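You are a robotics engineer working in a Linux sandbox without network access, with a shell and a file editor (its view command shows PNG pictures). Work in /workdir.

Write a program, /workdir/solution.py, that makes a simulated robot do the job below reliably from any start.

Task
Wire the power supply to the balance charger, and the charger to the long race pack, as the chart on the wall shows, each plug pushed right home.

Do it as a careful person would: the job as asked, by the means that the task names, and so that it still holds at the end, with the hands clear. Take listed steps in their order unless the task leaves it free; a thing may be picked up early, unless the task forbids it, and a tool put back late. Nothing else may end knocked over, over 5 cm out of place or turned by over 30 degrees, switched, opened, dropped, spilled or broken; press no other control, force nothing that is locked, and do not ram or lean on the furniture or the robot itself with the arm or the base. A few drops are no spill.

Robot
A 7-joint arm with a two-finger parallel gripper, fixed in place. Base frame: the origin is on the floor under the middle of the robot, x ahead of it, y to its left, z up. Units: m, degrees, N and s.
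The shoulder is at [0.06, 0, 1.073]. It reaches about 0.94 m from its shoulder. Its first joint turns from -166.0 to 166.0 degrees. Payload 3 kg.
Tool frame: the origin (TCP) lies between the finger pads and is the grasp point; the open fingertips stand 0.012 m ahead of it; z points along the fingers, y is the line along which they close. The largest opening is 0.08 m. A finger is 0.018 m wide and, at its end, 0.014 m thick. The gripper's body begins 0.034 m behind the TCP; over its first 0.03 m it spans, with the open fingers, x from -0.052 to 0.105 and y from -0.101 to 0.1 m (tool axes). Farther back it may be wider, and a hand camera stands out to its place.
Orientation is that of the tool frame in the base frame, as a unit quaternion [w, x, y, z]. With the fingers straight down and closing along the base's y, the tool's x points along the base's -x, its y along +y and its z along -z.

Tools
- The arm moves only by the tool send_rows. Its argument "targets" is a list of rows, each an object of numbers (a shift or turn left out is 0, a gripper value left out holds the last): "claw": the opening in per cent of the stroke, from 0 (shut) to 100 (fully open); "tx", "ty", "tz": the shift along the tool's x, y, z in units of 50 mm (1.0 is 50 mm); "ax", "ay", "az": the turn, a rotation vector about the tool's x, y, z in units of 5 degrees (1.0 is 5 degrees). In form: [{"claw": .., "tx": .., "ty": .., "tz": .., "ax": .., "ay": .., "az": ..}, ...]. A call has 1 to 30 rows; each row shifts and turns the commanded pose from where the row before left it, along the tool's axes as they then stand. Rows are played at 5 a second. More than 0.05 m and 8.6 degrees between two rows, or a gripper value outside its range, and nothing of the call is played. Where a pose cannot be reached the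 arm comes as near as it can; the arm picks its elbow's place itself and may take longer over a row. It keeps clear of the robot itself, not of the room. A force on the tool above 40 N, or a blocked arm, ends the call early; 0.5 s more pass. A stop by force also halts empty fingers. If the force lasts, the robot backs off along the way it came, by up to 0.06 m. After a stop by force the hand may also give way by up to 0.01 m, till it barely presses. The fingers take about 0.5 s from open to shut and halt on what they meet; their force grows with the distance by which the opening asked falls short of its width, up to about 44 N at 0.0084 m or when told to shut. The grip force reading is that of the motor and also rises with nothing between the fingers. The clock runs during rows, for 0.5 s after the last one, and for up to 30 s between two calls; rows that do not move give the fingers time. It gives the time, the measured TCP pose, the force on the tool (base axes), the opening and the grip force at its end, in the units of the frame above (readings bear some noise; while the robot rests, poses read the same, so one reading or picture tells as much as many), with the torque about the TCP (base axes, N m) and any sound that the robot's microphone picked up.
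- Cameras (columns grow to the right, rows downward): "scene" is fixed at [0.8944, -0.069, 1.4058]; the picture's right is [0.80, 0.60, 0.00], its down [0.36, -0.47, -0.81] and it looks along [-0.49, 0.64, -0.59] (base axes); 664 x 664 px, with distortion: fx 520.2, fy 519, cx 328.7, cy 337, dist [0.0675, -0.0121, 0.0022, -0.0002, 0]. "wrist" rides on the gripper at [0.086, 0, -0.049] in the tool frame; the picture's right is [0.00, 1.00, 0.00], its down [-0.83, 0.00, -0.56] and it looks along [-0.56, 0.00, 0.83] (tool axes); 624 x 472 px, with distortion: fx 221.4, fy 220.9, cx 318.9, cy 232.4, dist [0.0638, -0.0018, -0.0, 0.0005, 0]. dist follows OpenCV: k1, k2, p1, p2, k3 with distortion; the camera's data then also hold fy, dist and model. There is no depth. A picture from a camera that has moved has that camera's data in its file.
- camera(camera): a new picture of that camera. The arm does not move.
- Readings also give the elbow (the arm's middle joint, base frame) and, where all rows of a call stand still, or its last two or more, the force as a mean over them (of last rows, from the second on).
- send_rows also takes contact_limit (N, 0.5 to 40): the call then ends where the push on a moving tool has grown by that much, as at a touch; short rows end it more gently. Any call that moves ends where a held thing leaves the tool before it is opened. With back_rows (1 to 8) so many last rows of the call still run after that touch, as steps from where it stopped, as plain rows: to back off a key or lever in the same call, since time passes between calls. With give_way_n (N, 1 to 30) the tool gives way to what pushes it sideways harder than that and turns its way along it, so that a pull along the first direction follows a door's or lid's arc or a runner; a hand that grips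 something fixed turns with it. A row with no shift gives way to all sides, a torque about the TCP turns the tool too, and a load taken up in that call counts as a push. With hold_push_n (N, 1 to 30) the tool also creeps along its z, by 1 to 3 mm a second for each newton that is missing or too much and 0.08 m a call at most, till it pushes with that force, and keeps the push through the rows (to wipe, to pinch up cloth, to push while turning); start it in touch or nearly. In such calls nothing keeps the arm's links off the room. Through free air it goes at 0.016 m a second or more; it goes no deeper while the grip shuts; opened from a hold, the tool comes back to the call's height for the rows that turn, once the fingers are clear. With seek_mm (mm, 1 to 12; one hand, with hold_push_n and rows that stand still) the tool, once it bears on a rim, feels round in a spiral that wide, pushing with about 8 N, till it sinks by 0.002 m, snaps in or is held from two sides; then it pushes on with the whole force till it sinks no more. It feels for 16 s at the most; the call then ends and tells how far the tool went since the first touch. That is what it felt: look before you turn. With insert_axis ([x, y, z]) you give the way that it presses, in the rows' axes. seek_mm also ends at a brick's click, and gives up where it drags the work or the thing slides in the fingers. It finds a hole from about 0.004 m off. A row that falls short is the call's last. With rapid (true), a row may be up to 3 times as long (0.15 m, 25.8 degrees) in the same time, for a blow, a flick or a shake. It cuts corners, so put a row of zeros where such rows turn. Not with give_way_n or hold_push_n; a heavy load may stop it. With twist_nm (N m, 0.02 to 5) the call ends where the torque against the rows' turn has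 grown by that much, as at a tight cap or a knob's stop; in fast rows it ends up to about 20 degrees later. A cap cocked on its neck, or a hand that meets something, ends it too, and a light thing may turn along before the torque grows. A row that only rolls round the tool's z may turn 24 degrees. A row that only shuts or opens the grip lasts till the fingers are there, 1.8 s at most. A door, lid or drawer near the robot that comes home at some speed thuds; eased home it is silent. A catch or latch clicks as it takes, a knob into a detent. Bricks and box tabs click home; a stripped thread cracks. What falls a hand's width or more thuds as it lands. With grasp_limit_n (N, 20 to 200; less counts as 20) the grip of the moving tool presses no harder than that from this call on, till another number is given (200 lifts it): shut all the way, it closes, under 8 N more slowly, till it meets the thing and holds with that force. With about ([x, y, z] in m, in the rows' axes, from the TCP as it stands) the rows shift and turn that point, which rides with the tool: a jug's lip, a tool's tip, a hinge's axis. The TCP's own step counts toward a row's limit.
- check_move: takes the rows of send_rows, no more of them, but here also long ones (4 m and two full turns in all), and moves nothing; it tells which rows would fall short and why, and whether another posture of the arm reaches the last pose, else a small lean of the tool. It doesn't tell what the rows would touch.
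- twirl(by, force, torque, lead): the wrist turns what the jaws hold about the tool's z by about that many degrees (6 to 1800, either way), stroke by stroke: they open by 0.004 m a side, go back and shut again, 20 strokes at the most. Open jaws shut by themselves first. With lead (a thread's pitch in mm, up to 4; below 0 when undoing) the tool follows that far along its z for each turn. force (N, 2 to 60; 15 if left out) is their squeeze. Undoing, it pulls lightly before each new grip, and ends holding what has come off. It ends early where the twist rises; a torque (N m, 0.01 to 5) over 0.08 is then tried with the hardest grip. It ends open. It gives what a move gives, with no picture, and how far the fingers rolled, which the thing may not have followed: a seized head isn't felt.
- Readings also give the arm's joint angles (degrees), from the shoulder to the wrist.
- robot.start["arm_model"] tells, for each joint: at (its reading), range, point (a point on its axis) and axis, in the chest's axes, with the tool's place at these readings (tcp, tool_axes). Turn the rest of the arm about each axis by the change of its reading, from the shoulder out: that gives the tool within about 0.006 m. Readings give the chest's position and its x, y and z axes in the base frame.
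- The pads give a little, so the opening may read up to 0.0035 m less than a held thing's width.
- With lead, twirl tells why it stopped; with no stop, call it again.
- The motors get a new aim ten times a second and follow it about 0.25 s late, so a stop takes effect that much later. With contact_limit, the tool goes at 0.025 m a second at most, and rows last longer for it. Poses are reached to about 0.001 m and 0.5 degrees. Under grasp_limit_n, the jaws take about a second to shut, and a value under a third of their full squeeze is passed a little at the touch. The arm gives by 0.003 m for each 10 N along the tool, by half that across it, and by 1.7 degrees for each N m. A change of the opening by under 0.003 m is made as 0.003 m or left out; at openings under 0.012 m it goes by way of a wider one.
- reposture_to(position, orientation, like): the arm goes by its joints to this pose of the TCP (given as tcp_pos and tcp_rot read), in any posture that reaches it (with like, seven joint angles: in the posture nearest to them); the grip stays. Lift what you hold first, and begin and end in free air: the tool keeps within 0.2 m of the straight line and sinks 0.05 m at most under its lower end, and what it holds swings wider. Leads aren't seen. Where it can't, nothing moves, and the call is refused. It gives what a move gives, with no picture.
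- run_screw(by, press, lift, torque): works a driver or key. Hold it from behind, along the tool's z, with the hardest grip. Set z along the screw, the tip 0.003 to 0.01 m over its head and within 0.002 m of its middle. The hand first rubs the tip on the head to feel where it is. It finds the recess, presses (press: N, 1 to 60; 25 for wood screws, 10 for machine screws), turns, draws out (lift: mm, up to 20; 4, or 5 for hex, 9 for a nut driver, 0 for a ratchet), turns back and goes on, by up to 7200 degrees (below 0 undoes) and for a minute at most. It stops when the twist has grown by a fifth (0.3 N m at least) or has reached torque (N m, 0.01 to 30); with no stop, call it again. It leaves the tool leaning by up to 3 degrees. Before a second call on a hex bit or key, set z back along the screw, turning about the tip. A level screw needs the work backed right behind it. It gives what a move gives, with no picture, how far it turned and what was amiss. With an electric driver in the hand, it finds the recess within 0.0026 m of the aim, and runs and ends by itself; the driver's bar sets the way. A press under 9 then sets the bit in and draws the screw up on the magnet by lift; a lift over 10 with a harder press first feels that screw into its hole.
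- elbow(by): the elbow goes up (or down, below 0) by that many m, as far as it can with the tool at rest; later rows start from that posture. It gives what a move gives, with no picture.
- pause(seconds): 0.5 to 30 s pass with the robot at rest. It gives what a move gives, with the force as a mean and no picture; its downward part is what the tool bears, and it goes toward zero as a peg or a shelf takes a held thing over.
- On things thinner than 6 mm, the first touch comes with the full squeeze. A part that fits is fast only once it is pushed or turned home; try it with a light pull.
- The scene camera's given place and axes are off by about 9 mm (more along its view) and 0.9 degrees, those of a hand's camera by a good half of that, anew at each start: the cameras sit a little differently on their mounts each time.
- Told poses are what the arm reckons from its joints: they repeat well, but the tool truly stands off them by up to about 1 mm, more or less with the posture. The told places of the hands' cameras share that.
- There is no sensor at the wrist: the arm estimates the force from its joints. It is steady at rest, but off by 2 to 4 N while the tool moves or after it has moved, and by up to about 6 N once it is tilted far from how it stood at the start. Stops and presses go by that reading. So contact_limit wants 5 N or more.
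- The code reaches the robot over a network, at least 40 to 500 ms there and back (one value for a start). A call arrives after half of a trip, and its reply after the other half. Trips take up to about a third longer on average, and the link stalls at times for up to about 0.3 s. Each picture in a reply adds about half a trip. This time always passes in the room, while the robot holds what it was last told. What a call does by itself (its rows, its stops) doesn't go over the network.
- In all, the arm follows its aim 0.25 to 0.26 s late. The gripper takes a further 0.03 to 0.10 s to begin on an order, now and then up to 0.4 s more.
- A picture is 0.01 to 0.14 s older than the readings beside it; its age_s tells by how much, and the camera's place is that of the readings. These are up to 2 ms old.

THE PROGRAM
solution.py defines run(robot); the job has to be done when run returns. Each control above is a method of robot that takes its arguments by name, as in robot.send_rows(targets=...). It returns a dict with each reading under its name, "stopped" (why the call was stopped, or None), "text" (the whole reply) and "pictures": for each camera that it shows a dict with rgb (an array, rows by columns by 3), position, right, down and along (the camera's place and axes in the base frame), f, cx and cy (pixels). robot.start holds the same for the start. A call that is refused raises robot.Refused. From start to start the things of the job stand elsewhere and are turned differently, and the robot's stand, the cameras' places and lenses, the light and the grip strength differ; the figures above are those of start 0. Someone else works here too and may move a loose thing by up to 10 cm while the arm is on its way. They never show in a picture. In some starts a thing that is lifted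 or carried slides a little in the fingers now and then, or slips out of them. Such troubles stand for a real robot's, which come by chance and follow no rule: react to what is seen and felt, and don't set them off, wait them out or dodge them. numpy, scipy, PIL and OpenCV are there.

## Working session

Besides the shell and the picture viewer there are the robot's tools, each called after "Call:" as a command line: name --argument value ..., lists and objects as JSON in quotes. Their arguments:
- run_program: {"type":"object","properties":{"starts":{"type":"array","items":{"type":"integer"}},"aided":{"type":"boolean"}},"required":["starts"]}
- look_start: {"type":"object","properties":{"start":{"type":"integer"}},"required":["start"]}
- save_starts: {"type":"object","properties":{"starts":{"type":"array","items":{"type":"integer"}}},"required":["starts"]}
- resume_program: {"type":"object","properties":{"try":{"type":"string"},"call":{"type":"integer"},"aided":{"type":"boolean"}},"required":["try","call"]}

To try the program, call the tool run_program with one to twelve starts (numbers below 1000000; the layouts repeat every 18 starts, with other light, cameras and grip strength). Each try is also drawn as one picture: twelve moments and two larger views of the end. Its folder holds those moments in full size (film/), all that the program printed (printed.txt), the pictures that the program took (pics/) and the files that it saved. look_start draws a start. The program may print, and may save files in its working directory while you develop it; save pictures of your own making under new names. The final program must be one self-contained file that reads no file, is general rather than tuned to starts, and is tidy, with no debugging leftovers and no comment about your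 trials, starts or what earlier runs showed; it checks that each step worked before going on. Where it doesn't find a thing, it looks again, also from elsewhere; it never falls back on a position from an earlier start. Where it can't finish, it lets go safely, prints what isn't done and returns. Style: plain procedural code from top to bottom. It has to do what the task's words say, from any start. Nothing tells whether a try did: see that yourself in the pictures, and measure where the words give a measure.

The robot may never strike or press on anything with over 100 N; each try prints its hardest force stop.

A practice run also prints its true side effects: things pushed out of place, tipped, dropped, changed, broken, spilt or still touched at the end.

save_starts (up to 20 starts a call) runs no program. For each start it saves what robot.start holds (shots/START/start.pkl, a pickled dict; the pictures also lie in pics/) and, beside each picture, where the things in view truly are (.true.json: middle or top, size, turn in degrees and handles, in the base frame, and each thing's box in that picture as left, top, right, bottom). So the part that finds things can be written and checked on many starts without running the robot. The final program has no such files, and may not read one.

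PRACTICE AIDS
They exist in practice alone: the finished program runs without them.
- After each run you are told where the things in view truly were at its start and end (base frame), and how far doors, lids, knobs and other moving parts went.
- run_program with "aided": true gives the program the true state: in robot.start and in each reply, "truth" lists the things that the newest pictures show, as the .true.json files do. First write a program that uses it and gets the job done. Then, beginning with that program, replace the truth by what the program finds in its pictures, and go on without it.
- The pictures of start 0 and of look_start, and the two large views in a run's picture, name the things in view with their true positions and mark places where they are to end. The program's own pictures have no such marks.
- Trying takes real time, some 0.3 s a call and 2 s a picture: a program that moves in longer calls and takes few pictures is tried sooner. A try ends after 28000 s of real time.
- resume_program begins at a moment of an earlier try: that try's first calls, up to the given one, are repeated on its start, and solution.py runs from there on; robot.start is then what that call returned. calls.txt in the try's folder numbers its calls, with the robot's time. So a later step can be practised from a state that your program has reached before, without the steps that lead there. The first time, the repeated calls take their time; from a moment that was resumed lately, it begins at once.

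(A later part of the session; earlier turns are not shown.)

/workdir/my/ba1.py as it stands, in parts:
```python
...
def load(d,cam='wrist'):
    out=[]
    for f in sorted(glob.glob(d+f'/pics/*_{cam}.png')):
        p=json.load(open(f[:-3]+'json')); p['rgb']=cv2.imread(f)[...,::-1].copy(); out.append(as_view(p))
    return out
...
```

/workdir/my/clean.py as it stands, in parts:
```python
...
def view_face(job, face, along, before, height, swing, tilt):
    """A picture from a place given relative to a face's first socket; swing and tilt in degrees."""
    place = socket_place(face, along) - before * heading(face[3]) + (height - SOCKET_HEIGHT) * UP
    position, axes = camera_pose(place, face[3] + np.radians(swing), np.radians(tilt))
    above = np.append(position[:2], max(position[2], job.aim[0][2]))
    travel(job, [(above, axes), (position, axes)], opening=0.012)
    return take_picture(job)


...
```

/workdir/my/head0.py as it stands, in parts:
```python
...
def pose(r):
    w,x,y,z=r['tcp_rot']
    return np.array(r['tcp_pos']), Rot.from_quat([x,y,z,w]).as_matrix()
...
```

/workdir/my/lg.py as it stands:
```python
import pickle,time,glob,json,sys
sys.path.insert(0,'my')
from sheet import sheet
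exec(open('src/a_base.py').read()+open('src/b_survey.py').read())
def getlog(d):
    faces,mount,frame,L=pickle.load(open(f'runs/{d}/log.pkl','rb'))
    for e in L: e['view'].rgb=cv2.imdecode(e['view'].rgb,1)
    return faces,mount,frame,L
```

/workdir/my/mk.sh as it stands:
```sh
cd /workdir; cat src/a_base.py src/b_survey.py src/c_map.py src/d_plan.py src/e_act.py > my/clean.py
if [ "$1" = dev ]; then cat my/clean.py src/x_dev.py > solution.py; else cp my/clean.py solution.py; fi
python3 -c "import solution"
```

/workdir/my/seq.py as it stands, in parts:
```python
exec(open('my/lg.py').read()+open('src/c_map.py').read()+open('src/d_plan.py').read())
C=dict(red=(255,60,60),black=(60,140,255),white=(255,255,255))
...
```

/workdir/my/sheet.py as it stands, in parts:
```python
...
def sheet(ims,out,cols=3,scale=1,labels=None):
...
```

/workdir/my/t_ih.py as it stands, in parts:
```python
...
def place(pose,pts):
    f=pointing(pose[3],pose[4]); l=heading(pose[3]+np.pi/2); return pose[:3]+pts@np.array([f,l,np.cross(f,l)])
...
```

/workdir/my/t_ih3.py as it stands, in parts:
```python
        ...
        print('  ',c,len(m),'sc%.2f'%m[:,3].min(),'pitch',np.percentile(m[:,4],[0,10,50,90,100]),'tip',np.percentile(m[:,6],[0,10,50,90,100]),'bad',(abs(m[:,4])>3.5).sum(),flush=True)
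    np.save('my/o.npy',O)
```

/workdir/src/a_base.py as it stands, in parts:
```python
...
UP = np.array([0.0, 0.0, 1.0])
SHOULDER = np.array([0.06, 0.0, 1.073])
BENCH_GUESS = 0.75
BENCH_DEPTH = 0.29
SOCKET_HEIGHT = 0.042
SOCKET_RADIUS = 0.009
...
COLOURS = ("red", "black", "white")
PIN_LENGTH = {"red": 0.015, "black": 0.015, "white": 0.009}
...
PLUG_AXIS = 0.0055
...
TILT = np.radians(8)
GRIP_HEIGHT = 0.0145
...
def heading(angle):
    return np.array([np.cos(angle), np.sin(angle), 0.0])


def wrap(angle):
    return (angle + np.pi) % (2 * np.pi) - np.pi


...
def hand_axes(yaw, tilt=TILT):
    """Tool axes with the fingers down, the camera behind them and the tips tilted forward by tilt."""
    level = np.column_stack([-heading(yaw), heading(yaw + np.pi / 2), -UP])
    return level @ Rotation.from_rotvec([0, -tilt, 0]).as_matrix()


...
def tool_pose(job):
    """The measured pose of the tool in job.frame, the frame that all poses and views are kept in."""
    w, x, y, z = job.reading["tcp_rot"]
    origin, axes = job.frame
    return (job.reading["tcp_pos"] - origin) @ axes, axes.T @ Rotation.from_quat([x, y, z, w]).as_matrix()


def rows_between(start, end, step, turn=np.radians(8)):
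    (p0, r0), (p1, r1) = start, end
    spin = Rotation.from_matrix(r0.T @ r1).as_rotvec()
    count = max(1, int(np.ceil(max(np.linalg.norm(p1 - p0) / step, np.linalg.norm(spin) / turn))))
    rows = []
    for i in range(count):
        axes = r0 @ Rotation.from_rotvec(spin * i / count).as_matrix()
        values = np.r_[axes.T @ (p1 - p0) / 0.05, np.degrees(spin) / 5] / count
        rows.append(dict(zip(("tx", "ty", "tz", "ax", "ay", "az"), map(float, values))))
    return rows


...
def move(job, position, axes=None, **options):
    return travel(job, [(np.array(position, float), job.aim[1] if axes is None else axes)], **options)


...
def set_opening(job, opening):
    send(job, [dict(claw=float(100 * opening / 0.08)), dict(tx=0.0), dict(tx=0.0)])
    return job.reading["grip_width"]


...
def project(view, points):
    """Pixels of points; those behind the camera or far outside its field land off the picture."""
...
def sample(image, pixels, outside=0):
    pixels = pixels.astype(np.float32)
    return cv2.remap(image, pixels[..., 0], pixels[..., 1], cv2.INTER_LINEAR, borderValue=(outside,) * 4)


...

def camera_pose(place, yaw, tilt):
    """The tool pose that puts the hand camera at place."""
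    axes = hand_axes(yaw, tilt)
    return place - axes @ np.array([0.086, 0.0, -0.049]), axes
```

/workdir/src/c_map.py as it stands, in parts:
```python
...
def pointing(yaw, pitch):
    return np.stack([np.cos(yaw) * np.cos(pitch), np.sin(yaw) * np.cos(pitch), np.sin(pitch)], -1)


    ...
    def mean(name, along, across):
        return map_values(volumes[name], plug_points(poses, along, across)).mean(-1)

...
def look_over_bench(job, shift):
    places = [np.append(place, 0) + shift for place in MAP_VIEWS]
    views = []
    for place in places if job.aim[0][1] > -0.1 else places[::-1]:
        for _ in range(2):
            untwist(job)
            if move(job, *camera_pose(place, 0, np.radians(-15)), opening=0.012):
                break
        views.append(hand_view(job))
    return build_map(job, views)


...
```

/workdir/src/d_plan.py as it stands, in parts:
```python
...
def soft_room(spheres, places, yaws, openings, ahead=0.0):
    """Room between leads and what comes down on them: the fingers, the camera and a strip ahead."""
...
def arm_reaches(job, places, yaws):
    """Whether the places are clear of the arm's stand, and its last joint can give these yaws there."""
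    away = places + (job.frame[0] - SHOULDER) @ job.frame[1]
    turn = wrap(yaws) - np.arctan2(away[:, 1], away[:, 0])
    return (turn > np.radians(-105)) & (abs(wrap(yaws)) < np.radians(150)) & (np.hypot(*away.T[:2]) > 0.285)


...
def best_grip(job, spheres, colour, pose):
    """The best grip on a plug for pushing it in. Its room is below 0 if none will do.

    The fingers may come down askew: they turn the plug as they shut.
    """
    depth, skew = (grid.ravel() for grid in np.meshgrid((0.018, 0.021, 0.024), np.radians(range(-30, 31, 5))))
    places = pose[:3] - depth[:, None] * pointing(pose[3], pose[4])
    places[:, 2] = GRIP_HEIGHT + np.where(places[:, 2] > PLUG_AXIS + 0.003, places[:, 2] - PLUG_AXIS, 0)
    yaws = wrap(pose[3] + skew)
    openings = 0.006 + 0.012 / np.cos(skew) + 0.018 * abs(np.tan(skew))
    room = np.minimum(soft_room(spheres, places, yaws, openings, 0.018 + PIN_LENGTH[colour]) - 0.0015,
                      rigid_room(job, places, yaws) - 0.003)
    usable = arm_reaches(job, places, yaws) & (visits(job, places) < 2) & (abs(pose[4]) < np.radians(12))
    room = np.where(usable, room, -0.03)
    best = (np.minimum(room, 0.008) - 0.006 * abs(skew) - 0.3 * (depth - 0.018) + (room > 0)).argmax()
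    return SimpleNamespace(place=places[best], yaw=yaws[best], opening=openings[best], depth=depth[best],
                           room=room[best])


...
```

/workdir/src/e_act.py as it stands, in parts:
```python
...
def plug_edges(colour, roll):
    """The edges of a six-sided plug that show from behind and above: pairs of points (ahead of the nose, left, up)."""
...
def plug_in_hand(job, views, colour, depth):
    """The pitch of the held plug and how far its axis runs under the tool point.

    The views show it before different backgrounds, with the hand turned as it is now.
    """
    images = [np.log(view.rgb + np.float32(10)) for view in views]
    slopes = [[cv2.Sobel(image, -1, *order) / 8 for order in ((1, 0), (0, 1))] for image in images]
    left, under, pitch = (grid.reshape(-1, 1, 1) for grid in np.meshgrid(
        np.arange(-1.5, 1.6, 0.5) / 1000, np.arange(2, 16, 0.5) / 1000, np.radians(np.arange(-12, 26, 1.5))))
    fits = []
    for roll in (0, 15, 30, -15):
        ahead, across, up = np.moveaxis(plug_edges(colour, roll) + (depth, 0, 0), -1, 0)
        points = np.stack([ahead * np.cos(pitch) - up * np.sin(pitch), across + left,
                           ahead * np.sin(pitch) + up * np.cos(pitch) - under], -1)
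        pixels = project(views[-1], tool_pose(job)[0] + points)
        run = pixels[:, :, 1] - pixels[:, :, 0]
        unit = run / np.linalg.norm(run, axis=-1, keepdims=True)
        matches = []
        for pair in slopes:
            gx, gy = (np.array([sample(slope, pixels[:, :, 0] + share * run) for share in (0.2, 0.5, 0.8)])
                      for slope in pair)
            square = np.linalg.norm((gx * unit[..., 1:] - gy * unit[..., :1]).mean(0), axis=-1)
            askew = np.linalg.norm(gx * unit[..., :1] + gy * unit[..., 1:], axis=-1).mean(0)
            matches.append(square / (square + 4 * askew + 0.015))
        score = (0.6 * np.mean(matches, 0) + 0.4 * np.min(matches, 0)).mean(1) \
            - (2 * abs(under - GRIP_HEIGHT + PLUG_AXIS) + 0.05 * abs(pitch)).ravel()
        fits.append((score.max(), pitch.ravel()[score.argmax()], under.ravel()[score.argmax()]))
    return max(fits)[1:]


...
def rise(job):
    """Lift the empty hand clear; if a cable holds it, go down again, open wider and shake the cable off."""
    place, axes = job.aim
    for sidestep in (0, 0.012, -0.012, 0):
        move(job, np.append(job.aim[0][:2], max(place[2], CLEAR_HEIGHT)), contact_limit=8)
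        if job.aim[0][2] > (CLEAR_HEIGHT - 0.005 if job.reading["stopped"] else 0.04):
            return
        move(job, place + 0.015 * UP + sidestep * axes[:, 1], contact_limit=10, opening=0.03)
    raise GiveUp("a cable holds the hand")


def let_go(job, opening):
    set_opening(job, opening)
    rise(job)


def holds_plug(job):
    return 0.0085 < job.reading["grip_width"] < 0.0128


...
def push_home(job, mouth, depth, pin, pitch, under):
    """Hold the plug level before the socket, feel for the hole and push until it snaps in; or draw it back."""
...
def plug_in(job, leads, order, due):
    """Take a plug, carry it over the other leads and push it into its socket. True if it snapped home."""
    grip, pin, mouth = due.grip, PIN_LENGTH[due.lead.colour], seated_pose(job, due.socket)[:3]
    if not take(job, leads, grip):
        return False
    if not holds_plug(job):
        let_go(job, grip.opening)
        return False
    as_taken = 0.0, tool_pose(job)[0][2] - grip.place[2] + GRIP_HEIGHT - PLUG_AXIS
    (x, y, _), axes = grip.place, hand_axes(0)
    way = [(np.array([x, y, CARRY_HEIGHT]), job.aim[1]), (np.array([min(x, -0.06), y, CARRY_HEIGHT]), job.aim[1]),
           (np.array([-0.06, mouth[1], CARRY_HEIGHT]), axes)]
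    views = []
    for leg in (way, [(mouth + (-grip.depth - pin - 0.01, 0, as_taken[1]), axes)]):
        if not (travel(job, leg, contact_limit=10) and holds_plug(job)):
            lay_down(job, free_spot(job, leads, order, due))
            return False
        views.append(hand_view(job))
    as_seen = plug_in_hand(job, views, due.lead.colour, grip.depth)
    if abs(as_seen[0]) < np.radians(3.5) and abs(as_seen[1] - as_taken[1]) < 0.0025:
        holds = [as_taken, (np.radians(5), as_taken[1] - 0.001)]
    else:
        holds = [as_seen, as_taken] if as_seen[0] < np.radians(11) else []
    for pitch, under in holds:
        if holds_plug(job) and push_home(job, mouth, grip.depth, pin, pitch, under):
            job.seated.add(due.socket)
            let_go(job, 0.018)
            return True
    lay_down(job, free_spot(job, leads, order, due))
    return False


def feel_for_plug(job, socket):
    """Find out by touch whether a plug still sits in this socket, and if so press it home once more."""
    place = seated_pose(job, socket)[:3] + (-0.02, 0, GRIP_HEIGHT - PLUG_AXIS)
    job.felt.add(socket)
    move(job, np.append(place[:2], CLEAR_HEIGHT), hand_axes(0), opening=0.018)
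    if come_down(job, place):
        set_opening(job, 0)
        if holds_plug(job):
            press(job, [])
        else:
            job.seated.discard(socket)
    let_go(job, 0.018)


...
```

View /workdir/my/z.png

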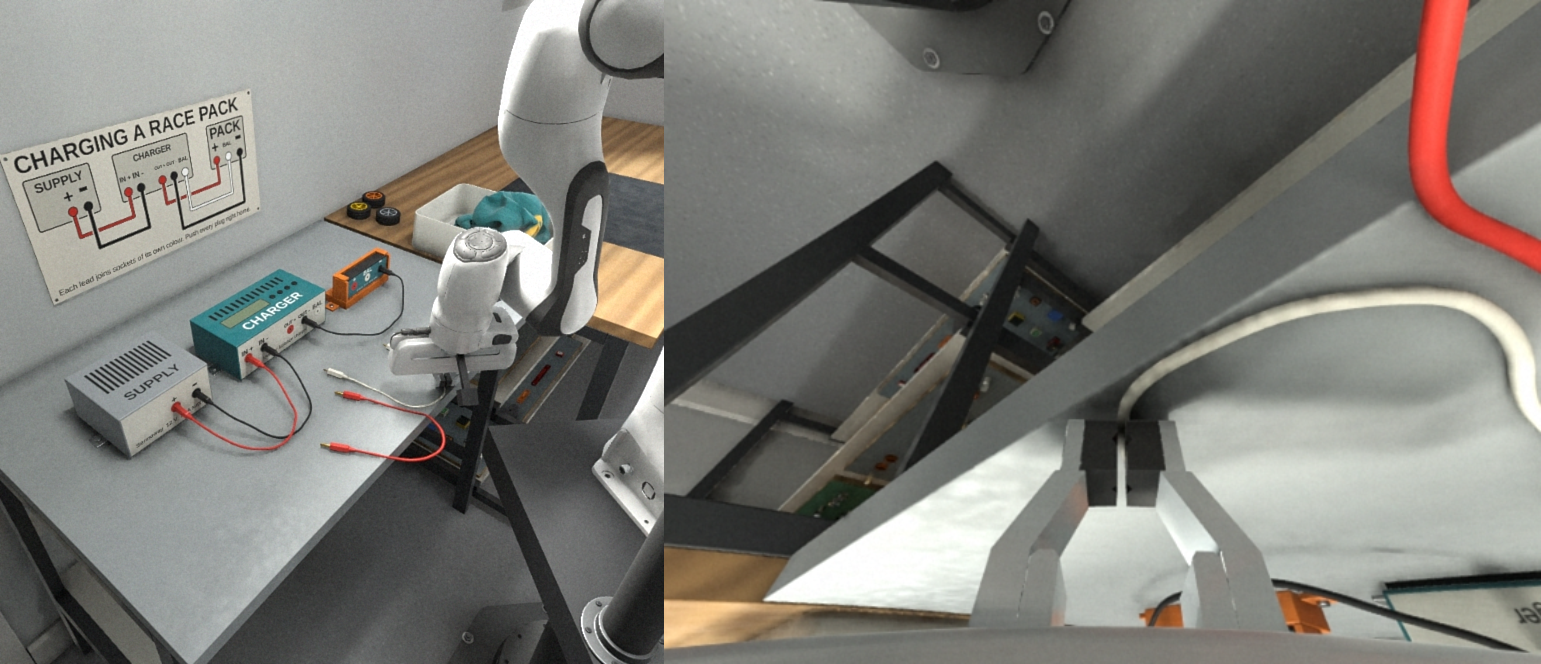

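```bash
cd /workdir; cat > solution.py <<'E'
def run(robot):
    def show(n,r): print(n,r['time_s'],str(r['stopped'])[:40],r['tcp_pos'],r['force'],r['moment'],r['joint angles'],r['chest position'],r['grip_width'])
    show('pause',robot.pause(seconds=1))
    show('pause',robot.pause(seconds=2))
    show('open',robot.send_rows(targets=[dict(claw=15)]*3))
    show('zero',robot.send_rows(targets=[dict(tx=0.0)]*3))
    show('zero',robot.send_rows(targets=[dict(tx=0.0)]*3))
    for i in range(4): show('up',robot.send_rows(targets=[dict(tz=-0.1)]*2))
    show('zero',robot.send_rows(targets=[dict(tx=0.0)]*3))
    for i in range(4): show('down',robot.send_rows(targets=[dict(tz=0.08)]*2))
E
```

```text
(no output)
```

Call:
resume_program --try "023_start31" --call 465 --aided true

```text
start 31: the program ran to its end; ended at 1117 s after 14 calls; force stops 4, the hardest at 40 N; side effects: charge white lead is still touched; picture: runs/025_start31/film.png
truly, at the start (base frame, m): red charging lead middle [-0.032, 0.522, 0.751]; red lead plug middle [0.026, 0.62, 0.755], turned -52.0 degrees; red lead plug middle [0.077, 0.554, 0.755], turned -52.0 degrees; black charging lead middle [0.135, 0.51, 0.753]; black lead plug middle [0.181, 0.609, 0.755], turned -46.0 degrees; black lead plug middle [0.239, 0.562, 0.755], turned -45.0 degrees; red charging lead middle [0.156, 0.504, 0.753]; red lead plug middle [0.223, 0.6, 0.755], turned -57.0 degrees; red lead plug middle [0.264, 0.526, 0.755], turned -52.0 degrees; white charging lead middle [0.29, 0.352, 0.753]; white lead plug middle [0.302, 0.462, 0.755], turned -29.0 degrees; white lead plug middle [0.376, 0.422, 0.755], turned -29.0 degrees; black charging lead middle [0.299, 0.259, 0.753];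 black lead plug middle [0.39, 0.328, 0.755], turned -73.0 degrees; black lead plug middle [0.411, 0.247, 0.755], turned -75.0 degrees; teal club t-shirt middle [0.711, 0.014, 0.798], its own corners (two of the hem, then the upper outer ends) [[0.783, -0.047, 0.757], [0.69, 0.008, 0.756], [0.859, 0.048, 0.766], [0.718, -0.078, 0.755]], the middle of its top edge [0.656, 0.115, 0.758], 12% lying open
truly, at the end (base frame, m): red charging lead middle [0.181, 0.575, 0.773]; red lead plug middle [0.197, 0.699, 0.792], turned -45.0 degrees; red lead plug middle [0.305, 0.591, 0.792], turned -45.0 degrees; black charging lead middle [0.209, 0.548, 0.771]; black lead plug middle [0.225, 0.671, 0.792], turned -45.0 degrees; black lead plug middle [0.332, 0.564, 0.792], turned -45.0 degrees; red charging lead middle [0.15, 0.35, 0.751]; red lead plug middle [0.13, 0.465, 0.755], turned -18.0 degrees; red lead plug middle [0.241, 0.432, 0.755], turned -23.0 degrees; white charging lead middle [0.253, 0.315, 0.755]; white lead plug middle [0.296, 0.44, 0.755], turned -35.0 degrees; white lead plug middle [0.374, 0.302, 0.755], turned -65.0 degrees; black charging lead middle [0.435, 0.346, 0.776]; black lead plug middle [0.407, 0.489, 0.792], turned -45.0 degrees; black lead plug middle [0.579, 0.317, 0.792], turned -45.0 degrees
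pause 1096.9 the force on the tool passed its limit a [0.2544, 0.2635, 0.766] [1.2, 1.8, 1.5] [-0.19, 0.16, -0.2] [81.8, 20.5, -36.9, 160.4, -67.0, -7.2, 113.6] [-0.0, -0.002, 1.0729] 0.0026
pause 1099.2 the force on the tool passed its limit a [0.2538, 0.262, 0.7661] [0.1, 0.6, 2.2] [0.01, 0.2, -0.23] [81.7, 20.4, -36.9, 160.6, -67.1, -7.2, 113.5] [0.0003, -0.002, 1.073] 0.0026
open 1101.7 stopped in row 1: the force on the tool  [0.2541, 0.2621, 0.7643] [0.7, 1.3, -2.2] [-0.06, 0.28, 0.0] [84.3, 21.8, -39.7, 160.5, -67.5, -9.3, 113.9] [-0.0001, -0.0009, 1.073] 0.0037
zero 1103.6 None [0.2541, 0.2631, 0.7637] [1.1, 0.7, -2.5] [-0.03, 0.28, 0.0] [83.7, 21.9, -39.1, 160.4, -67.4, -9.1, 113.9] [0.0, -0.0, 1.073] 0.0026
zero 1105.0 None [0.254, 0.2631, 0.7637] [1.2, 0.7, -2.5] [-0.03, 0.28, -0.01] [83.7, 21.8, -39.1, 160.4, -67.4, -9.1, 113.9] [0.0, -0.0, 1.073] 0.0026
up 1106.3 None [0.2526, 0.2626, 0.7735] [1.5, 1.8, -2.2] [-0.26, 0.21, -0.14] [78.8, 17.3, -34.7, 161.7, -66.7, -5.2, 111.5] [0.0, 0.0001, 1.073] 0.0026
up 1107.5 None [0.2519, 0.2624, 0.7839] [1.1, 2.8, -0.1] [-0.38, 0.23, -0.08] [77.8, 13.5, -33.2, 164.1, -59.5, -2.7, 104.2] [0.0, -0.0, 1.073] 0.0026
up 1108.8 None [0.2501, 0.2619, 0.7935] [2.0, 3.6, -1.3] [-0.54, 0.3, -0.04] [75.0, 9.9, -30.2, 165.5, -56.7, 0.1, 101.1] [-0.0001, -0.0001, 1.073] 0.0026
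up 1110.0 None [0.2486, 0.262, 0.8029] [2.5, 1.4, -2.2] [-0.26, 0.34, -0.06] [73.1, 6.6, -27.7, 166.8, -53.1, 2.5, 97.5] [0.0, 0.0001, 1.073] 0.0026
zero 1111.5 None [0.2488, 0.2622, 0.803] [2.4, 1.8, -2.2] [-0.31, 0.33, -0.07] [73.1, 6.6, -27.7, 166.8, -53.1, 2.5, 97.5] [0.0, -0.0, 1.073] 0.0026
down 1112.7 None [0.2501, 0.2621, 0.795] [1.3, 4.2, -0.2] [-0.64, 0.34, -0.07] [74.4, 9.3, -29.5, 165.7, -56.2, 0.5, 100.5] [0.0, -0.0001, 1.073] 0.0026
down 1113.9 None [0.2507, 0.2624, 0.7875] [2.1, 3.5, -0.3] [-0.58, 0.38, -0.11] [76.4, 12.0, -31.7, 164.6, -58.9, -1.5, 103.4] [0.0, -0.0, 1.073] 0.0026
down 1115.2 None [0.2518, 0.262, 0.7792] [0.7, 0.5, -0.6] [-0.29, 0.23, -0.02] [79.2, 15.3, -34.6, 163.4, -61.1, -4.1, 106.0] [0.0, -0.0001, 1.073] 0.0026
down 1116.4 None [0.2528, 0.2627, 0.7717] [0.0, 1.8, -1.4] [-0.36, 0.05, -0.22] [83.2, 18.1, -37.5, 163.3, -57.3, -6.8, 103.9] [0.0, -0.0, 1.073] 0.0026
```

```bash
cd /workdir; cat > my/t_pz.py <<'E'
exec(open('my/lg.py').read()+open('src/c_map.py').read())
import collections
O=[]
for d in sorted(glob.glob('runs/023_*')+glob.glob('runs/018_*')):
    faces,mount,frame,L=pickle.load(open(d+'/log.pkl','rb'))
    for i,e in enumerate(L):
        if 'leads' not in e: continue
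        T=sum((f['truth'] for f in L[i-8:i+1]),[])
        for l in e['leads']:
            for en in l.ends:
                if en.socket: continue
                c=en.pose[:3]-pointing(en.pose[3],en.pose[4])*(0.0105 if l.colour=='white' else 0.0075)
                t=min((t for t in T if t[0]==l.colour),key=lambda t:np.linalg.norm(t[1]-c),default=None)
                if t is None: continue
                dd=c-t[1]; O.append((COLOURS.index(l.colour),1000*dd@heading(t[2]),1000*dd@heading(t[2]+np.pi/2),1000*c[2],1000*t[1][2],np.degrees(wrap(en.pose[3]-t[2])),np.degrees(en.pose[4]),t[3]-90,int(d.split('start')[1]),int(e['tag'][:-3])))
O=np.array(O); np.set_printoptions(precision=1,suppress=True,linewidth=200); np.save('my/o.npy',O)
for c in range(3):
    m=O[O[:,0]==c]; print(COLOURS[c],len(m))
    for k,n in ((1,'along'),(2,'across'),(3,'z'),(4,'truez'),(5,'yaw'),(6,'pitch'),(7,'truepitch')): print('  ',n,np.percentile(m[:,k],[0,1,10,50,90,99,100]))
print(O[(O[:,4]>8.5)|(abs(O[:,7])>5)][:60])
E
python3 my/t_pz.py
```

```text
red 428
   along [-27.3 -21.4  -3.1  -1.3   0.2   1.5   3.1]
   across [-21.9 -16.4  -1.8  -0.5   0.9   1.3   1.9]
   z [ 5.5  5.5  5.5  5.5  5.5 24.6 33.5]
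   truez [4.8 4.8 5.1 5.5 6.4 6.7 9.6]
   yaw [-3.3 -1.2 -0.7 -0.1  0.6  1.2  1.9]
   pitch [0.  0.  0.  0.  0.  0.  0.5]
   truepitch [-2.  0.  0.  0.  0.  0.  4.]
black 405
   along [-163.3   -7.2   -2.8   -1.     0.1    2.7  103.4]
   across [-202.    -2.4   -1.4    0.     1.7    2.5    8.6]
   z [ 2.1  4.3  5.5  5.5  5.5 15.7 26.5]
   truez [4.8 4.8 5.1 5.5 6.4 6.7 7.4]
   yaw [-174.5   -3.7   -2.4   -0.8    0.3    1.4    3.2]
   pitch [-0.2  0.   0.   0.   0.   3.9  6.2]
   truepitch [-1. -1.  0.  0.  0.  0.  1.]
white 292
   along [-11.4  -8.6  -3.4  -1.6   0.1   1.6   2.7]
   across [-8.7 -2.8 -1.7 -0.6  0.8  1.3  1.7]
   z [ 2.1  5.5  5.5  5.5  9.  17.  19.5]
   truez [4.8 4.8 5.1 5.5 6.4 6.7 6.7]
   yaw [-5.1 -2.3 -0.9  0.2  0.9  1.5  1.6]
   pitch [-4.4 -4.1  0.   0.   0.   6.  13.5]
   truepitch [-2. -2.  0.  0.  0.  0.  0.]
[[ 0.  -0.7 -0.7  9.1  9.6 -0.9  0.   2.  31.   7. ]
 [ 0.  -1.5 -0.5  8.8  9.6 -0.7  0.5  4.  31.   8. ]]
```

```bash
cd /workdir; sed -i 's/int(e\[.tag.\]\[:-3\])))/int(e["tag"][:-3]),1000*t[1][0],1000*t[1][1],100*en.score))/' my/t_pz.py; python3 my/t_pz.py >/dev/null; python3 -c "
import numpy as np
O=np.load('my/o.npy'); np.set_printoptions(precision=0,suppress=True,linewidth=200)
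m=O[(abs(O[:,3]-O[:,4])>4.5)|(np.hypot(O[:,1]+1.2,O[:,2])>4.5)]
for r in m: print(' '.join('%d'%round(x) for x in r))
w=O[(O[:,0]==2)]; print(np.histogram(w[:,3],[0,5,6,7,8,9,10,11,30]))
"
```

```text
0 -13 -8 12 5 -1 0 0 13 10 -164 -66 48
0 -25 -15 20 5 -3 0 0 13 10 -164 -66 45
0 -22 -18 26 5 0 0 0 13 11 -164 -66 69
1 -9 4 16 5 -2 0 0 13 11 -170 -317 81
2 -9 -9 20 5 -1 0 0 13 11 -205 -123 71
2 -9 -1 17 5 0 9 0 13 11 -173 -195 65
0 -11 -7 12 5 2 0 0 13 12 -164 -66 75
1 -7 -5 12 5 1 0 0 13 12 -130 -245 69
0 -21 -17 26 5 1 0 0 13 13 -164 -66 66
1 -10 5 16 5 -1 0 0 13 13 -170 -317 82
1 -7 -1 12 5 0 0 0 13 13 -131 -251 77
2 -9 0 18 5 0 4 0 13 13 -173 -195 67
0 -27 -22 34 5 0 0 0 13 14 -164 -66 52
2 -8 0 18 5 0 6 0 13 14 -173 -195 68
0 -13 -13 20 5 -1 0 0 13 15 -197 -28 89
1 -14 9 20 5 -3 0 0 13 15 -170 -317 67
0 -20 -14 20 5 2 0 0 13 16 -164 -66 70
0 -25 -21 26 5 -1 0 0 13 17 -164 -66 58
2 -11 -3 17 5 -3 10 0 13 17 -173 -195 56
0 -26 -21 26 5 -2 0 0 13 18 -164 -66 53
1 3 2 6 5 -3 0 0 4 7 -145 -318 66
2 -7 -2 16 5 -5 14 0 4 7 -196 -255 55
1 -163 -91 26 5 -174 0 0 26 3 -90 -474 49
1 103 -202 12 5 -142 0 0 34 4 -233 -326 49
1 100 -194 26 5 -144 0 0 34 4 -233 -326 46
(array([  1, 241,   7,   1,  10,  26,   0,   6]), array([ 0,  5,  6,  7,  8,  9, 10, 11, 30]))
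```

```bash
cd /workdir; cat > my/t_ih4.py <<'E'
exec(open('my/lg.py').read()+open('src/c_map.py').read()+open('src/d_plan.py').read()+open('src/e_act.py').read())
import os
def data():
    D=[]
    for d in sorted(glob.glob('runs/023_*')+glob.glob('runs/018_*')+glob.glob('runs/02[6-9]_*')+glob.glob('runs/03*')):
        if not os.path.exists(d+'/log.pkl'): continue
        faces,mount,frame,L=pickle.load(open(d+'/log.pkl','rb'))
        for i,e in enumerate(L):
            if 'leads' not in e or i+3>=len(L) or not all(f['tag'].endswith('act') for f in L[i+1:i+4]) or not L[i+3]['truth']: continue
            ms=[m for l in e['leads'] for m in getattr(l,'moves',[])]
            if not ms: continue
            m=min(ms,key=lambda m:np.linalg.norm(m.grip.place[:2]-L[i+1]['tool'][0][:2]))
            f=L[i+3]; p=f['tool'][0]; t=min(f['truth'],key=lambda t:np.linalg.norm(t[1]-p)); dd=t[1]-p; pi=np.radians(t[3]-90)
            vs=[SimpleNamespace(**{**vars(g['view']),'rgb':cv2.imdecode(g['view'].rgb,1)}) for g in L[i+2:i+4]]
            D.append(SimpleNamespace(name=d[5:]+':'+e['tag'][:-3],views=vs,tool=f['tool'],colour=m.lead.colour,depth=m.grip.depth,pitch=pi,under=-dd[2]+dd[0]*np.tan(pi),tdepth=dd[0]+(0.0105 if m.lead.colour=='white' else 0.0075),taken=m.grip.place[2]-PLUG_AXIS,w=f['w'],skew=wrap(m.grip.yaw-m.lead.ends[m.index].pose[3])))
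    return D
if __name__=='__main__':
    D=data(); pickle.dump(D,open('my/ihd.pkl','wb')); print(len(D))
    np.set_printoptions(precision=1,suppress=True,linewidth=200)
    A=np.array([(1000*d.depth,1000*(d.tdepth-d.depth),abs(np.degrees(d.skew))) for d in D])
    for dep in (18,21,24): m=A[abs(A[:,0]-dep)<.1]; print(dep,len(m),np.percentile(m[:,1],[0,10,50,90,100]))
    for lo,hi in ((0,7),(8,17),(18,40)): m=A[(A[:,2]>=lo)&(A[:,2]<=hi)]; print('skew',lo,len(m),np.percentile(m[:,1],[0,10,50,90,100]))
    ims=[];lab=[]
    for d in D:
        if d.name in ('023_start22:10','023_start22:16','023_start35:8','023_start31:19','023_start19:13','023_start28:8'):
            for v in d.views: c=project(v,d.tool[0]*0+ (v.position+v.axes@[0,0,0])*0+d.tool[0]+(v.position-d.views[1].position)).astype(int); ims.append(cv2.resize(v.rgb[c[1]-75:c[1]+45,c[0]-45:c[0]+45],None,fx=3,fy=3,interpolation=cv2.INTER_CUBIC)); lab.append(d.name[9:])
    sheet(ims,'my/z.png',6,1,lab)
E
python3 my/t_ih4.py
```

```text
114
18 102 [-3.4 -0.1  1.3  3.4  9.5]
21 3 [0.1 0.1 0.1 4.8 6. ]
24 9 [-0.2  0.2  2.7  3.6  3.8]
skew 0 92 [-2.3  0.   1.3  3.2  4.5]
skew 8 8 [-3.4 -1.1  2.2  3.2  3.5]
skew 18 14 [-0.7 -0.4  2.5  7.5  9.5]
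```

View /workdir/my/z.png

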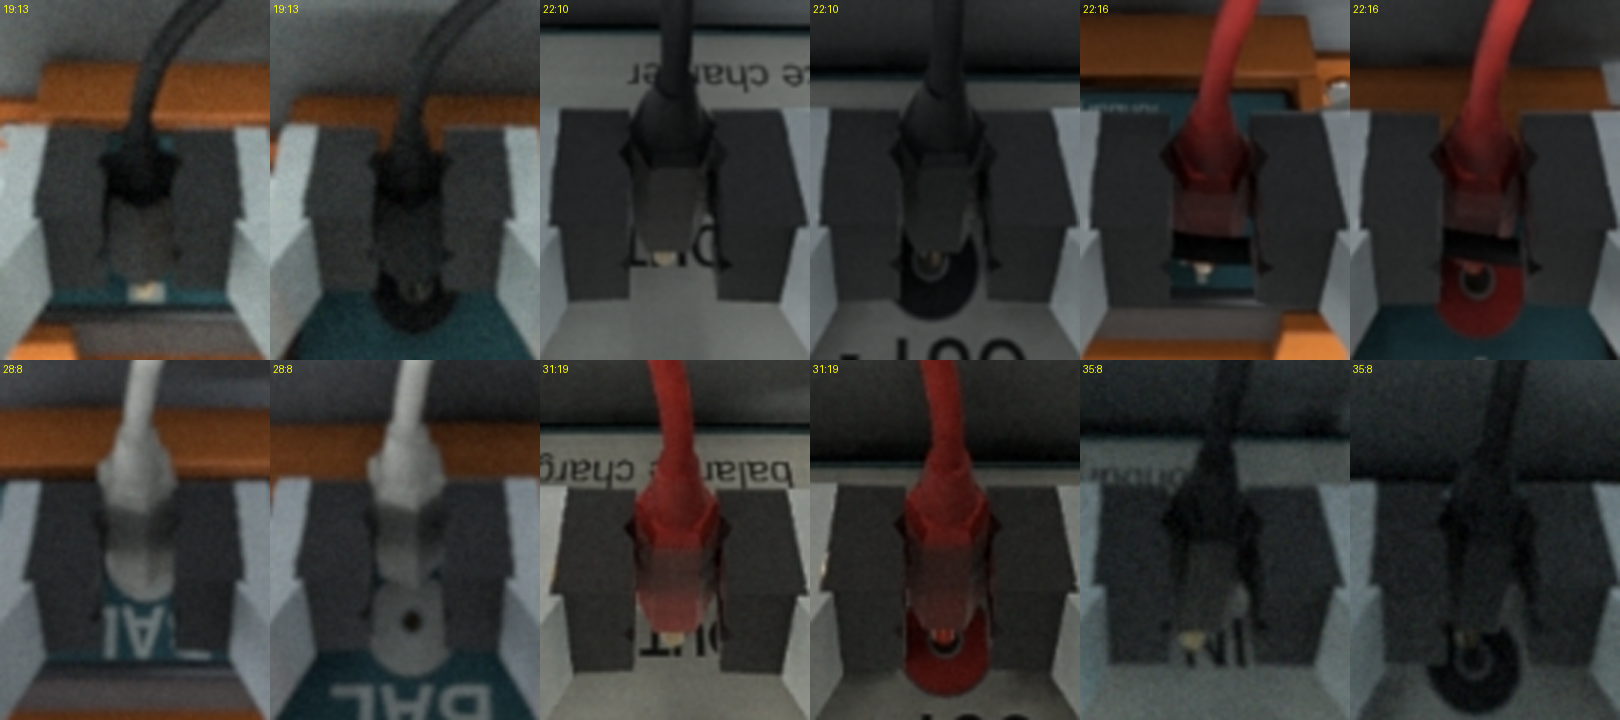

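```bash
cd /workdir; cat > my/t_ih5.py <<'E'
exec(open('my/lg.py').read()+open('src/c_map.py').read()+open('src/d_plan.py').read()+open('src/e_act.py').read())
from itertools import product
D=pickle.load(open('my/ihd.pkl','rb'))
def scores(d):
    views=d.views
    images = [np.log(view.rgb + np.float32(10)) for view in views]
    slopes = [[cv2.Sobel(image, -1, *order) / 8 for order in ((1, 0), (0, 1))] for image in images]
    left, under, pitch = (grid.reshape(-1, 1, 1) for grid in np.meshgrid(np.arange(-1.5, 1.6, 0.5) / 1000, np.arange(2, 16, 0.5) / 1000, np.radians(np.arange(-3, 26, 1.5)),indexing='ij'))
    out=[]
    for slip in (-2,0,1.5,3,5,7,9):
      o=[]
      for roll in (0, 15, 30, -15):
        ahead, across, up = np.moveaxis(plug_edges(d.colour, roll) + (d.depth+slip/1000, 0, 0), -1, 0)
        points = np.stack([ahead * np.cos(pitch) - up * np.sin(pitch), across + left, ahead * np.sin(pitch) + up * np.cos(pitch) - under], -1)
        pixels = project(views[-1], d.tool[0] + points)
        run = pixels[:, :, 1] - pixels[:, :, 0]
        unit = run / np.linalg.norm(run, axis=-1, keepdims=True)
        matches = []
        for pair in slopes:
            gx, gy = (np.array([sample(slope, pixels[:, :, 0] + share * run) for share in (0.2, 0.5, 0.8)]) for slope in pair)
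            square = np.linalg.norm((gx * unit[..., 1:] - gy * unit[..., :1]).mean(0), axis=-1)
            askew = np.linalg.norm(gx * unit[..., :1] + gy * unit[..., 1:], axis=-1).mean(0)
            matches.append(square / (square + 4 * askew + 0.015))
        o.append((0.6 * np.mean(matches, 0) + 0.4 * np.min(matches, 0)).mean(1).reshape(7,28,-1).max(0))
      out.append(np.max(o,0))
    return np.array(out)
k=int(sys.argv[1]); pickle.dump([scores(d) for d in D[k::2]],open('my/ihs%d.pkl'%k,'wb'))
E
export OMP_NUM_THREADS=1; time (python3 my/t_ih5.py 0 & python3 my/t_ih5.py 1; wait)
cat > my/t_ih6.py <<'E'
import pickle,numpy as np,sys
D=pickle.load(open('my/ihd.pkl','rb')); S=[None]*len(D); S[0::2]=pickle.load(open('my/ihs0.pkl','rb')); S[1::2]=pickle.load(open('my/ihs1.pkl','rb'))
sl,un,pi=np.meshgrid([-2,0,1.5,3,5,7,9],np.arange(2,16,.5),np.arange(-3,26,1.5),indexing='ij')
np.set_printoptions(precision=1,suppress=True,linewidth=200)
for cfg in sys.argv[1:]:
    SL,U,P,LO,U0,FIX=0.003,0.002,0.001,-1.6,8.5,None; exec(cfg); O=[]
    for d,s in zip(D,S):
        t=s-SL*abs(sl-1.5)-U*abs(un-U0)-P*abs(pi)-10*(pi<LO)-(10*(sl!=FIX) if FIX is not None else 0); i=t.argmax(); L=1000*d.tdepth+(9 if d.colour=='white' else 15); L2=1000*d.depth+sl.flat[i]+(9 if d.colour=='white' else 15)
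        O.append((pi.flat[i]-np.degrees(d.pitch),un.flat[i]-1000*d.under,sl.flat[i]-1000*(d.tdepth-d.depth),np.degrees(d.pitch),1000*(d.tdepth-d.depth)))
    O=np.array(O); q=lambda a:np.percentile(a,[0,5,50,95,100])
    print(cfg,'pitch',q(O[:,0]),'under',q(O[:,1]),'slip',q(O[:,2]),'\n    slides',O[O[:,3]>5][:,[3,0]].tolist(),'far',O[O[:,4]>4.4][:,[4,2]].round().tolist())
E
python3 my/t_ih6.py "FIX=0" "FIX=1.5" "pass" "SL=0.006" "SL=0.0015" "U=0.005" "U=0.005;SL=0.006;P=0.002" "FIX=1.5;LO=-.1" "FIX=1.5;LO=-.1;U=0.005"
```

```text
FIX=0 pitch [-4.  -2.2 -0.5  1.2  7. ] under [-4.  -2.3 -0.8  0.7  1.5] slip [-9.5 -4.3 -1.4  0.5  3.4] 
    slides [[18.0, 0.0], [13.0, -4.0], [7.0, -1.0], [9.0, -1.5]] far [[6.0, -6.0], [10.0, -10.0], [4.0, -4.0], [8.0, -8.0]]
FIX=1.5 pitch [-10.   -2.2  -0.5   1.2  13. ] under [-3.5 -1.8 -0.   1.4  2. ] slip [-8.  -2.8  0.1  2.   4.9] 
    slides [[18.0, 0.0], [13.0, -10.0], [7.0, -1.0], [9.0, 0.0]] far [[6.0, -5.0], [10.0, -8.0], [4.0, -3.0], [8.0, -7.0]]
pass pitch [-2.5 -1.5  0.   1.5 13. ] under [-4.9 -1.5  0.2  2.4  4. ] slip [-6.4 -3.   0.8  4.5  6.2] 
    slides [[18.0, 1.5], [13.0, 0.5], [7.0, -1.0], [9.0, 0.0]] far [[6.0, -1.0], [10.0, -5.0], [4.0, -1.0], [8.0, -5.0]]
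SL=0.006 pitch [-10.   -1.7   0.    1.5  13. ] under [-4.9 -1.5  0.1  1.7  2.5] slip [-5.1 -2.8  0.3  2.8  4.9] 
    slides [[18.0, 1.5], [13.0, -10.0], [7.0, -1.0], [9.0, 0.0]] far [[6.0, -5.0], [10.0, -5.0], [4.0, -1.0], [8.0, -5.0]]
SL=0.0015 pitch [-2.  -1.5  0.   1.5 13. ] under [-4.9 -1.5  0.4  2.6  5.8] slip [-6.4 -2.8  1.2  5.   6.3] 
    slides [[18.0, 1.5], [13.0, 0.5], [7.0, -1.0], [9.0, 1.5]] far [[6.0, 3.0], [10.0, -5.0], [4.0, 1.0], [8.0, -1.0]]
U=0.005 pitch [-4.  -1.5  0.   1.5 13. ] under [-4.9 -1.6  0.1  1.9  2.6] slip [-6.4 -2.8  0.7  3.6  5.1] 
    slides [[18.0, 1.5], [13.0, -4.0], [7.0, -1.0], [9.0, -1.5]] far [[6.0, 3.0], [10.0, -5.0], [4.0, 1.0], [8.0, -1.0]]
U=0.005;SL=0.006;P=0.002 pitch [-4.  -2.  -0.5  1.   5. ] under [-3.5 -1.6  0.1  1.6  2.5] slip [-8.  -2.9  0.3  2.9  5.1] 
    slides [[18.0, 0.0], [13.0, -4.0], [7.0, -1.0], [9.0, -1.5]] far [[6.0, -5.0], [10.0, -8.0], [4.0, -1.0], [8.0, -5.0]]
FIX=1.5;LO=-.1 pitch [-10.   -1.7   0.    2.   13. ] under [-3.6 -1.4 -0.   1.4  2.2] slip [-8.  -2.8  0.1  2.   4.9] 
    slides [[18.0, 0.0], [13.0, -10.0], [7.0, -1.0], [9.0, 0.0]] far [[6.0, -5.0], [10.0, -8.0], [4.0, -3.0], [8.0, -7.0]]
FIX=1.5;LO=-.1;U=0.005 pitch [-3.  -1.7  0.   2.  13. ] under [-3.6 -1.7 -0.1  1.3  2.2] slip [-8.  -2.8  0.1  2.   4.9] 
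    slides [[18.0, 0.0], [13.0, -2.5], [7.0, -1.0], [9.0, 0.0]] far [[6.0, -5.0], [10.0, -8.0], [4.0, -3.0], [8.0, -7.0]]
real	3m39.143s
user	6m35.044s
sys	0m16.740s
```

```bash
cd /workdir; python3 my/t_ih6.py "FIX=1.5;LO=-.1;U=0.005;P=0.002" "FIX=1.5;LO=-.1;U=0.004;P=0.0015" "FIX=1.5;LO=-.1;U=0.007;P=0.002" "LO=-.1;U=0.005;SL=0.003;P=0.002" "LO=-.1;U=0.004;SL=0.003;P=0.0015"; cat >> my/t_ih6.py <<'E'
for d,o in zip(D,O):
    if abs(o[0])>2.6 or abs(o[1])>2.2: print(d.name,d.colour,o,'under%.1f taken%.1f'%(d.under*1000,d.taken*1000))
E
python3 my/t_ih6.py "FIX=1.5;LO=-.1;U=0.005;P=0.002"
```

```text
FIX=1.5;LO=-.1;U=0.005;P=0.002 pitch [-10.   -1.7   0.    1.7  13. ] under [-3.6 -1.4 -0.1  1.3  2.2] slip [-8.  -2.8  0.1  2.   4.9] 
    slides [[18.0, 0.0], [13.0, -10.0], [7.0, -1.0], [9.0, 0.0]] far [[6.0, -5.0], [10.0, -8.0], [4.0, -3.0], [8.0, -7.0]]
FIX=1.5;LO=-.1;U=0.004;P=0.0015 pitch [-3.  -1.7  0.   2.  13. ] under [-3.6 -1.7 -0.1  1.4  2.2] slip [-8.  -2.8  0.1  2.   4.9] 
    slides [[18.0, 0.0], [13.0, -2.5], [7.0, -1.0], [9.0, 0.0]] far [[6.0, -5.0], [10.0, -8.0], [4.0, -3.0], [8.0, -7.0]]
FIX=1.5;LO=-.1;U=0.007;P=0.002 pitch [-3.  -1.7  0.   2.  12. ] under [-3.6 -1.7 -0.1  1.4  2.2] slip [-8.  -2.8  0.1  2.   4.9] 
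    slides [[18.0, 0.0], [13.0, -2.5], [7.0, -1.0], [9.0, -1.5]] far [[6.0, -5.0], [10.0, -8.0], [4.0, -3.0], [8.0, -7.0]]
LO=-.1;U=0.005;SL=0.003;P=0.002 pitch [-4.  -1.2  0.   1.5 13. ] under [-3.5 -1.2  0.1  2.1  3. ] slip [-6.4 -2.7  0.8  4.2  7.1] 
    slides [[18.0, 1.5], [13.0, -4.0], [7.0, -1.0], [9.0, -1.5]] far [[6.0, 3.0], [10.0, -1.0], [4.0, 1.0], [8.0, 1.0]]
LO=-.1;U=0.004;SL=0.003;P=0.0015 pitch [-4. -1.  0.  2. 13.] under [-4.9 -1.3  0.2  2.2  3. ] slip [-6.4 -2.7  0.9  4.3  7.1] 
    slides [[18.0, 1.5], [13.0, -4.0], [7.0, -1.0], [9.0, 0.0]] far [[6.0, 3.0], [10.0, -5.0], [4.0, 1.0], [8.0, 1.0]]
FIX=1.5;LO=-.1;U=0.005;P=0.002 pitch [-10.   -1.7   0.    1.7  13. ] under [-3.6 -1.4 -0.1  1.3  2.2] slip [-8.  -2.8  0.1  2.   4.9] 
    slides [[18.0, 0.0], [13.0, -10.0], [7.0, -1.0], [9.0, 0.0]] far [[6.0, -5.0], [10.0, -8.0], [4.0, -3.0], [8.0, -7.0]]
018_start11:21 black [-2.5 -2.3 -4.5  4.   6. ] under7.3 taken9.0
018_start4:2 black [-3.  -0.   0.4  3.   1.1] under7.0 taken9.0
023_start19:13 black [-2.  -2.4 -8.   2.   9.5] under6.9 taken9.0
023_start22:14 white [ 5.   2.  -3.  -2.   4.5] under6.5 taken9.0
023_start22:16 red [13.  -1.  -2.  -1.   3.5] under8.0 taken9.0
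023_start26:8 white [-10.    0.   -1.3  13.    2.8] under13.0 taken9.0
023_start31:19 red [ 3.  -3.6 -1.2  0.   2.7] under8.1 taken9.0
```

```bash
cd /workdir; cat > my/t_re.py <<'E'
exec(open('my/lg.py').read()+open('src/c_map.py').read())
for d in sorted(glob.glob('runs/023_*')):
    faces,mount,frame,L=pickle.load(open(d+'/log.pkl','rb')); S=(SHOULDER-frame[0])@frame[1]
    r=lambda e:np.hypot(*(e['tool'][0]-0.207*e['tool'][1][:,2]-S)[:2])
    print(d,S.round(3),'map max %.3f'%max(r(e) for e in L if e['tag'].endswith('map')),'act max %.3f'%max(r(e) for e in L if e['tag'].endswith('act')),'min %.3f'%min(r(e) for e in L if e['tag'].endswith('act')),'seat %.3f'%np.hypot(*(np.array([-0.018-0.029,0.153])-S[:2])))
E
python3 my/t_re.py
```

```text
runs/023_start19 [-0.596 -0.295  0.324] map max 0.771 act max 0.689 min 0.411 seat 0.708
runs/023_start22 [-0.529 -0.302  0.324] map max 0.726 act max 0.645 min 0.293 seat 0.662
runs/023_start24 [-0.647 -0.345  0.323] map max 0.807 act max 0.761 min 0.459 seat 0.780
runs/023_start26 [-0.696 -0.296  0.323] map max 0.807 act max 0.769 min 0.502 seat 0.789
runs/023_start28 [-0.645 -0.295  0.325] map max 0.805 act max 0.738 min 0.430 seat 0.747
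runs/023_start31 [-0.598 -0.245  0.324] map max 0.742 act max 0.659 min 0.314 seat 0.680
runs/023_start34 [-0.698 -0.194  0.323] map max 0.799 act max 0.717 min 0.443 seat 0.738
runs/023_start35 [-0.648 -0.295  0.323] map max 0.805 act max 0.730 min 0.430 seat 0.750
```

```bash
cd /workdir; python3 - <<'E'
def sub(f,a,b):
    s=open(f).read(); assert s.count(a)==1,(f,a,s.count(a)); open(f,'w').write(s.replace(a,b))
A,B,C,D,E=('src/%s.py'%n for n in ('a_base','b_survey','c_map','d_plan','e_act'))
sub(A,'SHOULDER = np.array([0.06, 0.0, 1.073])\n','SHOULDER = np.array([0.06, 0.0, 1.073])\nWRIST_LENGTH = 0.207\nWRIST_REACH = (0.27, 0.787)\n')
sub(A,'''def camera_pose(place, yaw, tilt):
    """The tool pose that puts the hand camera at place."""
    axes = hand_axes(yaw, tilt)
    return place - axes @ np.array([0.086, 0.0, -0.049]), axes
''','''def camera_pose(job, place, yaw, tilt):
    """The tool pose that puts the hand camera at place, or as near to it as the arm reaches."""
    axes = hand_axes(yaw, tilt)
    position = place - axes @ np.array([0.086, 0.0, -0.049])
    wrist = from_shoulder(job, position - WRIST_LENGTH * axes[:, 2])
    return position - wrist * max(1 - WRIST_REACH[1] / np.linalg.norm(wrist), 0), axes
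''')
sub(A,'''def rows_between(''','''def from_shoulder(job, places):
    """The level offsets of these places from the shoulder."""
    return (places + (job.frame[0] - SHOULDER) @ job.frame[1]) * (1, 1, 0)


def rows_between(''')
sub(B,'camera_pose(place, face','camera_pose(job, place, face')
sub(C,'camera_pose(place, 0','camera_pose(job, place, 0')
sub(D,'''    """Whether the places are clear of the arm's stand, and its last joint can give these yaws there."""
    away = places + (job.frame[0] - SHOULDER) @ job.frame[1]
    turn = wrap(yaws) - np.arctan2(away[:, 1], away[:, 0])
    return (turn > np.radians(-105)) & (abs(wrap(yaws)) < np.radians(150)) & (np.hypot(*away.T[:2]) > 0.285)
''','''    """Whether the places are neither too near nor too far for the arm, and its last joint can give these yaws."""
    wrists = from_shoulder(job, places - WRIST_LENGTH * pointing(yaws, 0 * yaws + TILT - np.pi / 2))
    reach, turn = np.linalg.norm(wrists, axis=1), wrap(yaws) - np.arctan2(wrists[:, 1], wrists[:, 0])
    return (reach > WRIST_REACH[0]) & (reach < WRIST_REACH[1]) \\
        & (turn > np.radians(-105)) & (abs(wrap(yaws)) < np.radians(150))
''')
sub(D,'(0.018, 0.021, 0.024)','(0.018, 0.0205, 0.023)')
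sub(D,'places[:, 2] > PLUG_AXIS + 0.003','places[:, 2] > PLUG_AXIS + 0.005')
sub(D,'''    room = np.minimum(soft_room(spheres, places, yaws, openings, 0.018 + PIN_LENGTH[colour]) - 0.0015,
''','''    tips = depth[:, None] + PIN_LENGTH[colour] + 0.002
    room = np.minimum(soft_room(spheres, places, yaws, openings, tips) - 0.0015,
''')
sub(E,'np.arange(-12, 26, 1.5)','np.arange(0, 26, 1.5)')
sub(E,'plug_edges(colour, roll) + (depth, 0, 0)','plug_edges(colour, roll) + (depth + 0.0015, 0, 0)')
sub(E,'(2 * abs(under - GRIP_HEIGHT + PLUG_AXIS) + 0.05 * abs(pitch))','(4 * abs(under - 0.0085) + 0.086 * pitch)')
sub(E,'for sidestep in (0, 0.012, -0.012, 0):','for sidestep in (0, 0, 0.012, -0.012, 0, 0):')
sub(E,'''def holds_plug(job):''','''def leave_socket(job):
    """Let go of a seated plug and draw the fingers back from the housing before they rise."""
    set_opening(job, 0.018)
    move(job, job.aim[0] - (0.005, 0, 0))
    rise(job)


def holds_plug(job):''')
sub(E,'''    as_taken = 0.0, tool_pose(job)[0][2] - grip.place[2] + GRIP_HEIGHT - PLUG_AXIS
''','''    as_taken = tool_pose(job)[0][2] - grip.place[2] + GRIP_HEIGHT - PLUG_AXIS
''')
sub(E,'0, as_taken[1]), axes)]):','0, as_taken), axes)]):')
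sub(E,'''    as_seen = plug_in_hand(job, views, due.lead.colour, grip.depth)
    if abs(as_seen[0]) < np.radians(3.5) and abs(as_seen[1] - as_taken[1]) < 0.0025:
        holds = [as_taken, (np.radians(5), as_taken[1] - 0.001)]
    else:
        holds = [as_seen, as_taken] if as_seen[0] < np.radians(11) else []
    for pitch, under in holds:
        if holds_plug(job) and push_home(job, mouth, grip.depth, pin, pitch, under):
            job.seated.add(due.socket)
            let_go(job, 0.018)
''','''    pitch, under = plug_in_hand(job, views, due.lead.colour, grip.depth)
    if pitch < np.radians(4):
        holds = [(0.0, (under + as_taken) / 2), (np.radians(5), under)]
    else:
        holds = [(pitch, under), (0.0, as_taken)] if pitch < np.radians(11) else []
    for hold in holds:
        if holds_plug(job) and push_home(job, mouth, grip.depth, pin, *hold):
            job.seated.add(due.socket)
            leave_socket(job)
''')
sub(E,'''            job.seated.discard(socket)
    let_go(job, 0.018)''','''            job.seated.discard(socket)
    leave_socket(job)''')
E
sh my/mk.sh dev; timeout 500 python3 my/t_sim.py "(4,8,6,1)" my/z.png
```

```text
4 Db1(2.3) Dr2(1.2) B1 B1 R0 R0 Dw3(0.8) B4! Dr2(1.3) Db4(0.7) Dw3(0.4) B4 W3 W3 R2 R2 34s
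8 Dr2(1.3) R0 R0 Dr2(0.4) B1! B1 W3 W3 B4 B4 R2 R2 21s
6 Dr2(1.2) Db1(1.4) R0 R0 Db1(0.6) B1 B1 Db4(0.6) W3 W3 R2 R2 B4 B4 37s
1 Dr2(2.6) Db4(0.7) Db1(0.3) R0 R0 Dr2(1.3) B1 B1 W3 W3 B4 B4 Dr2(1.4) R2 R2 33s
```

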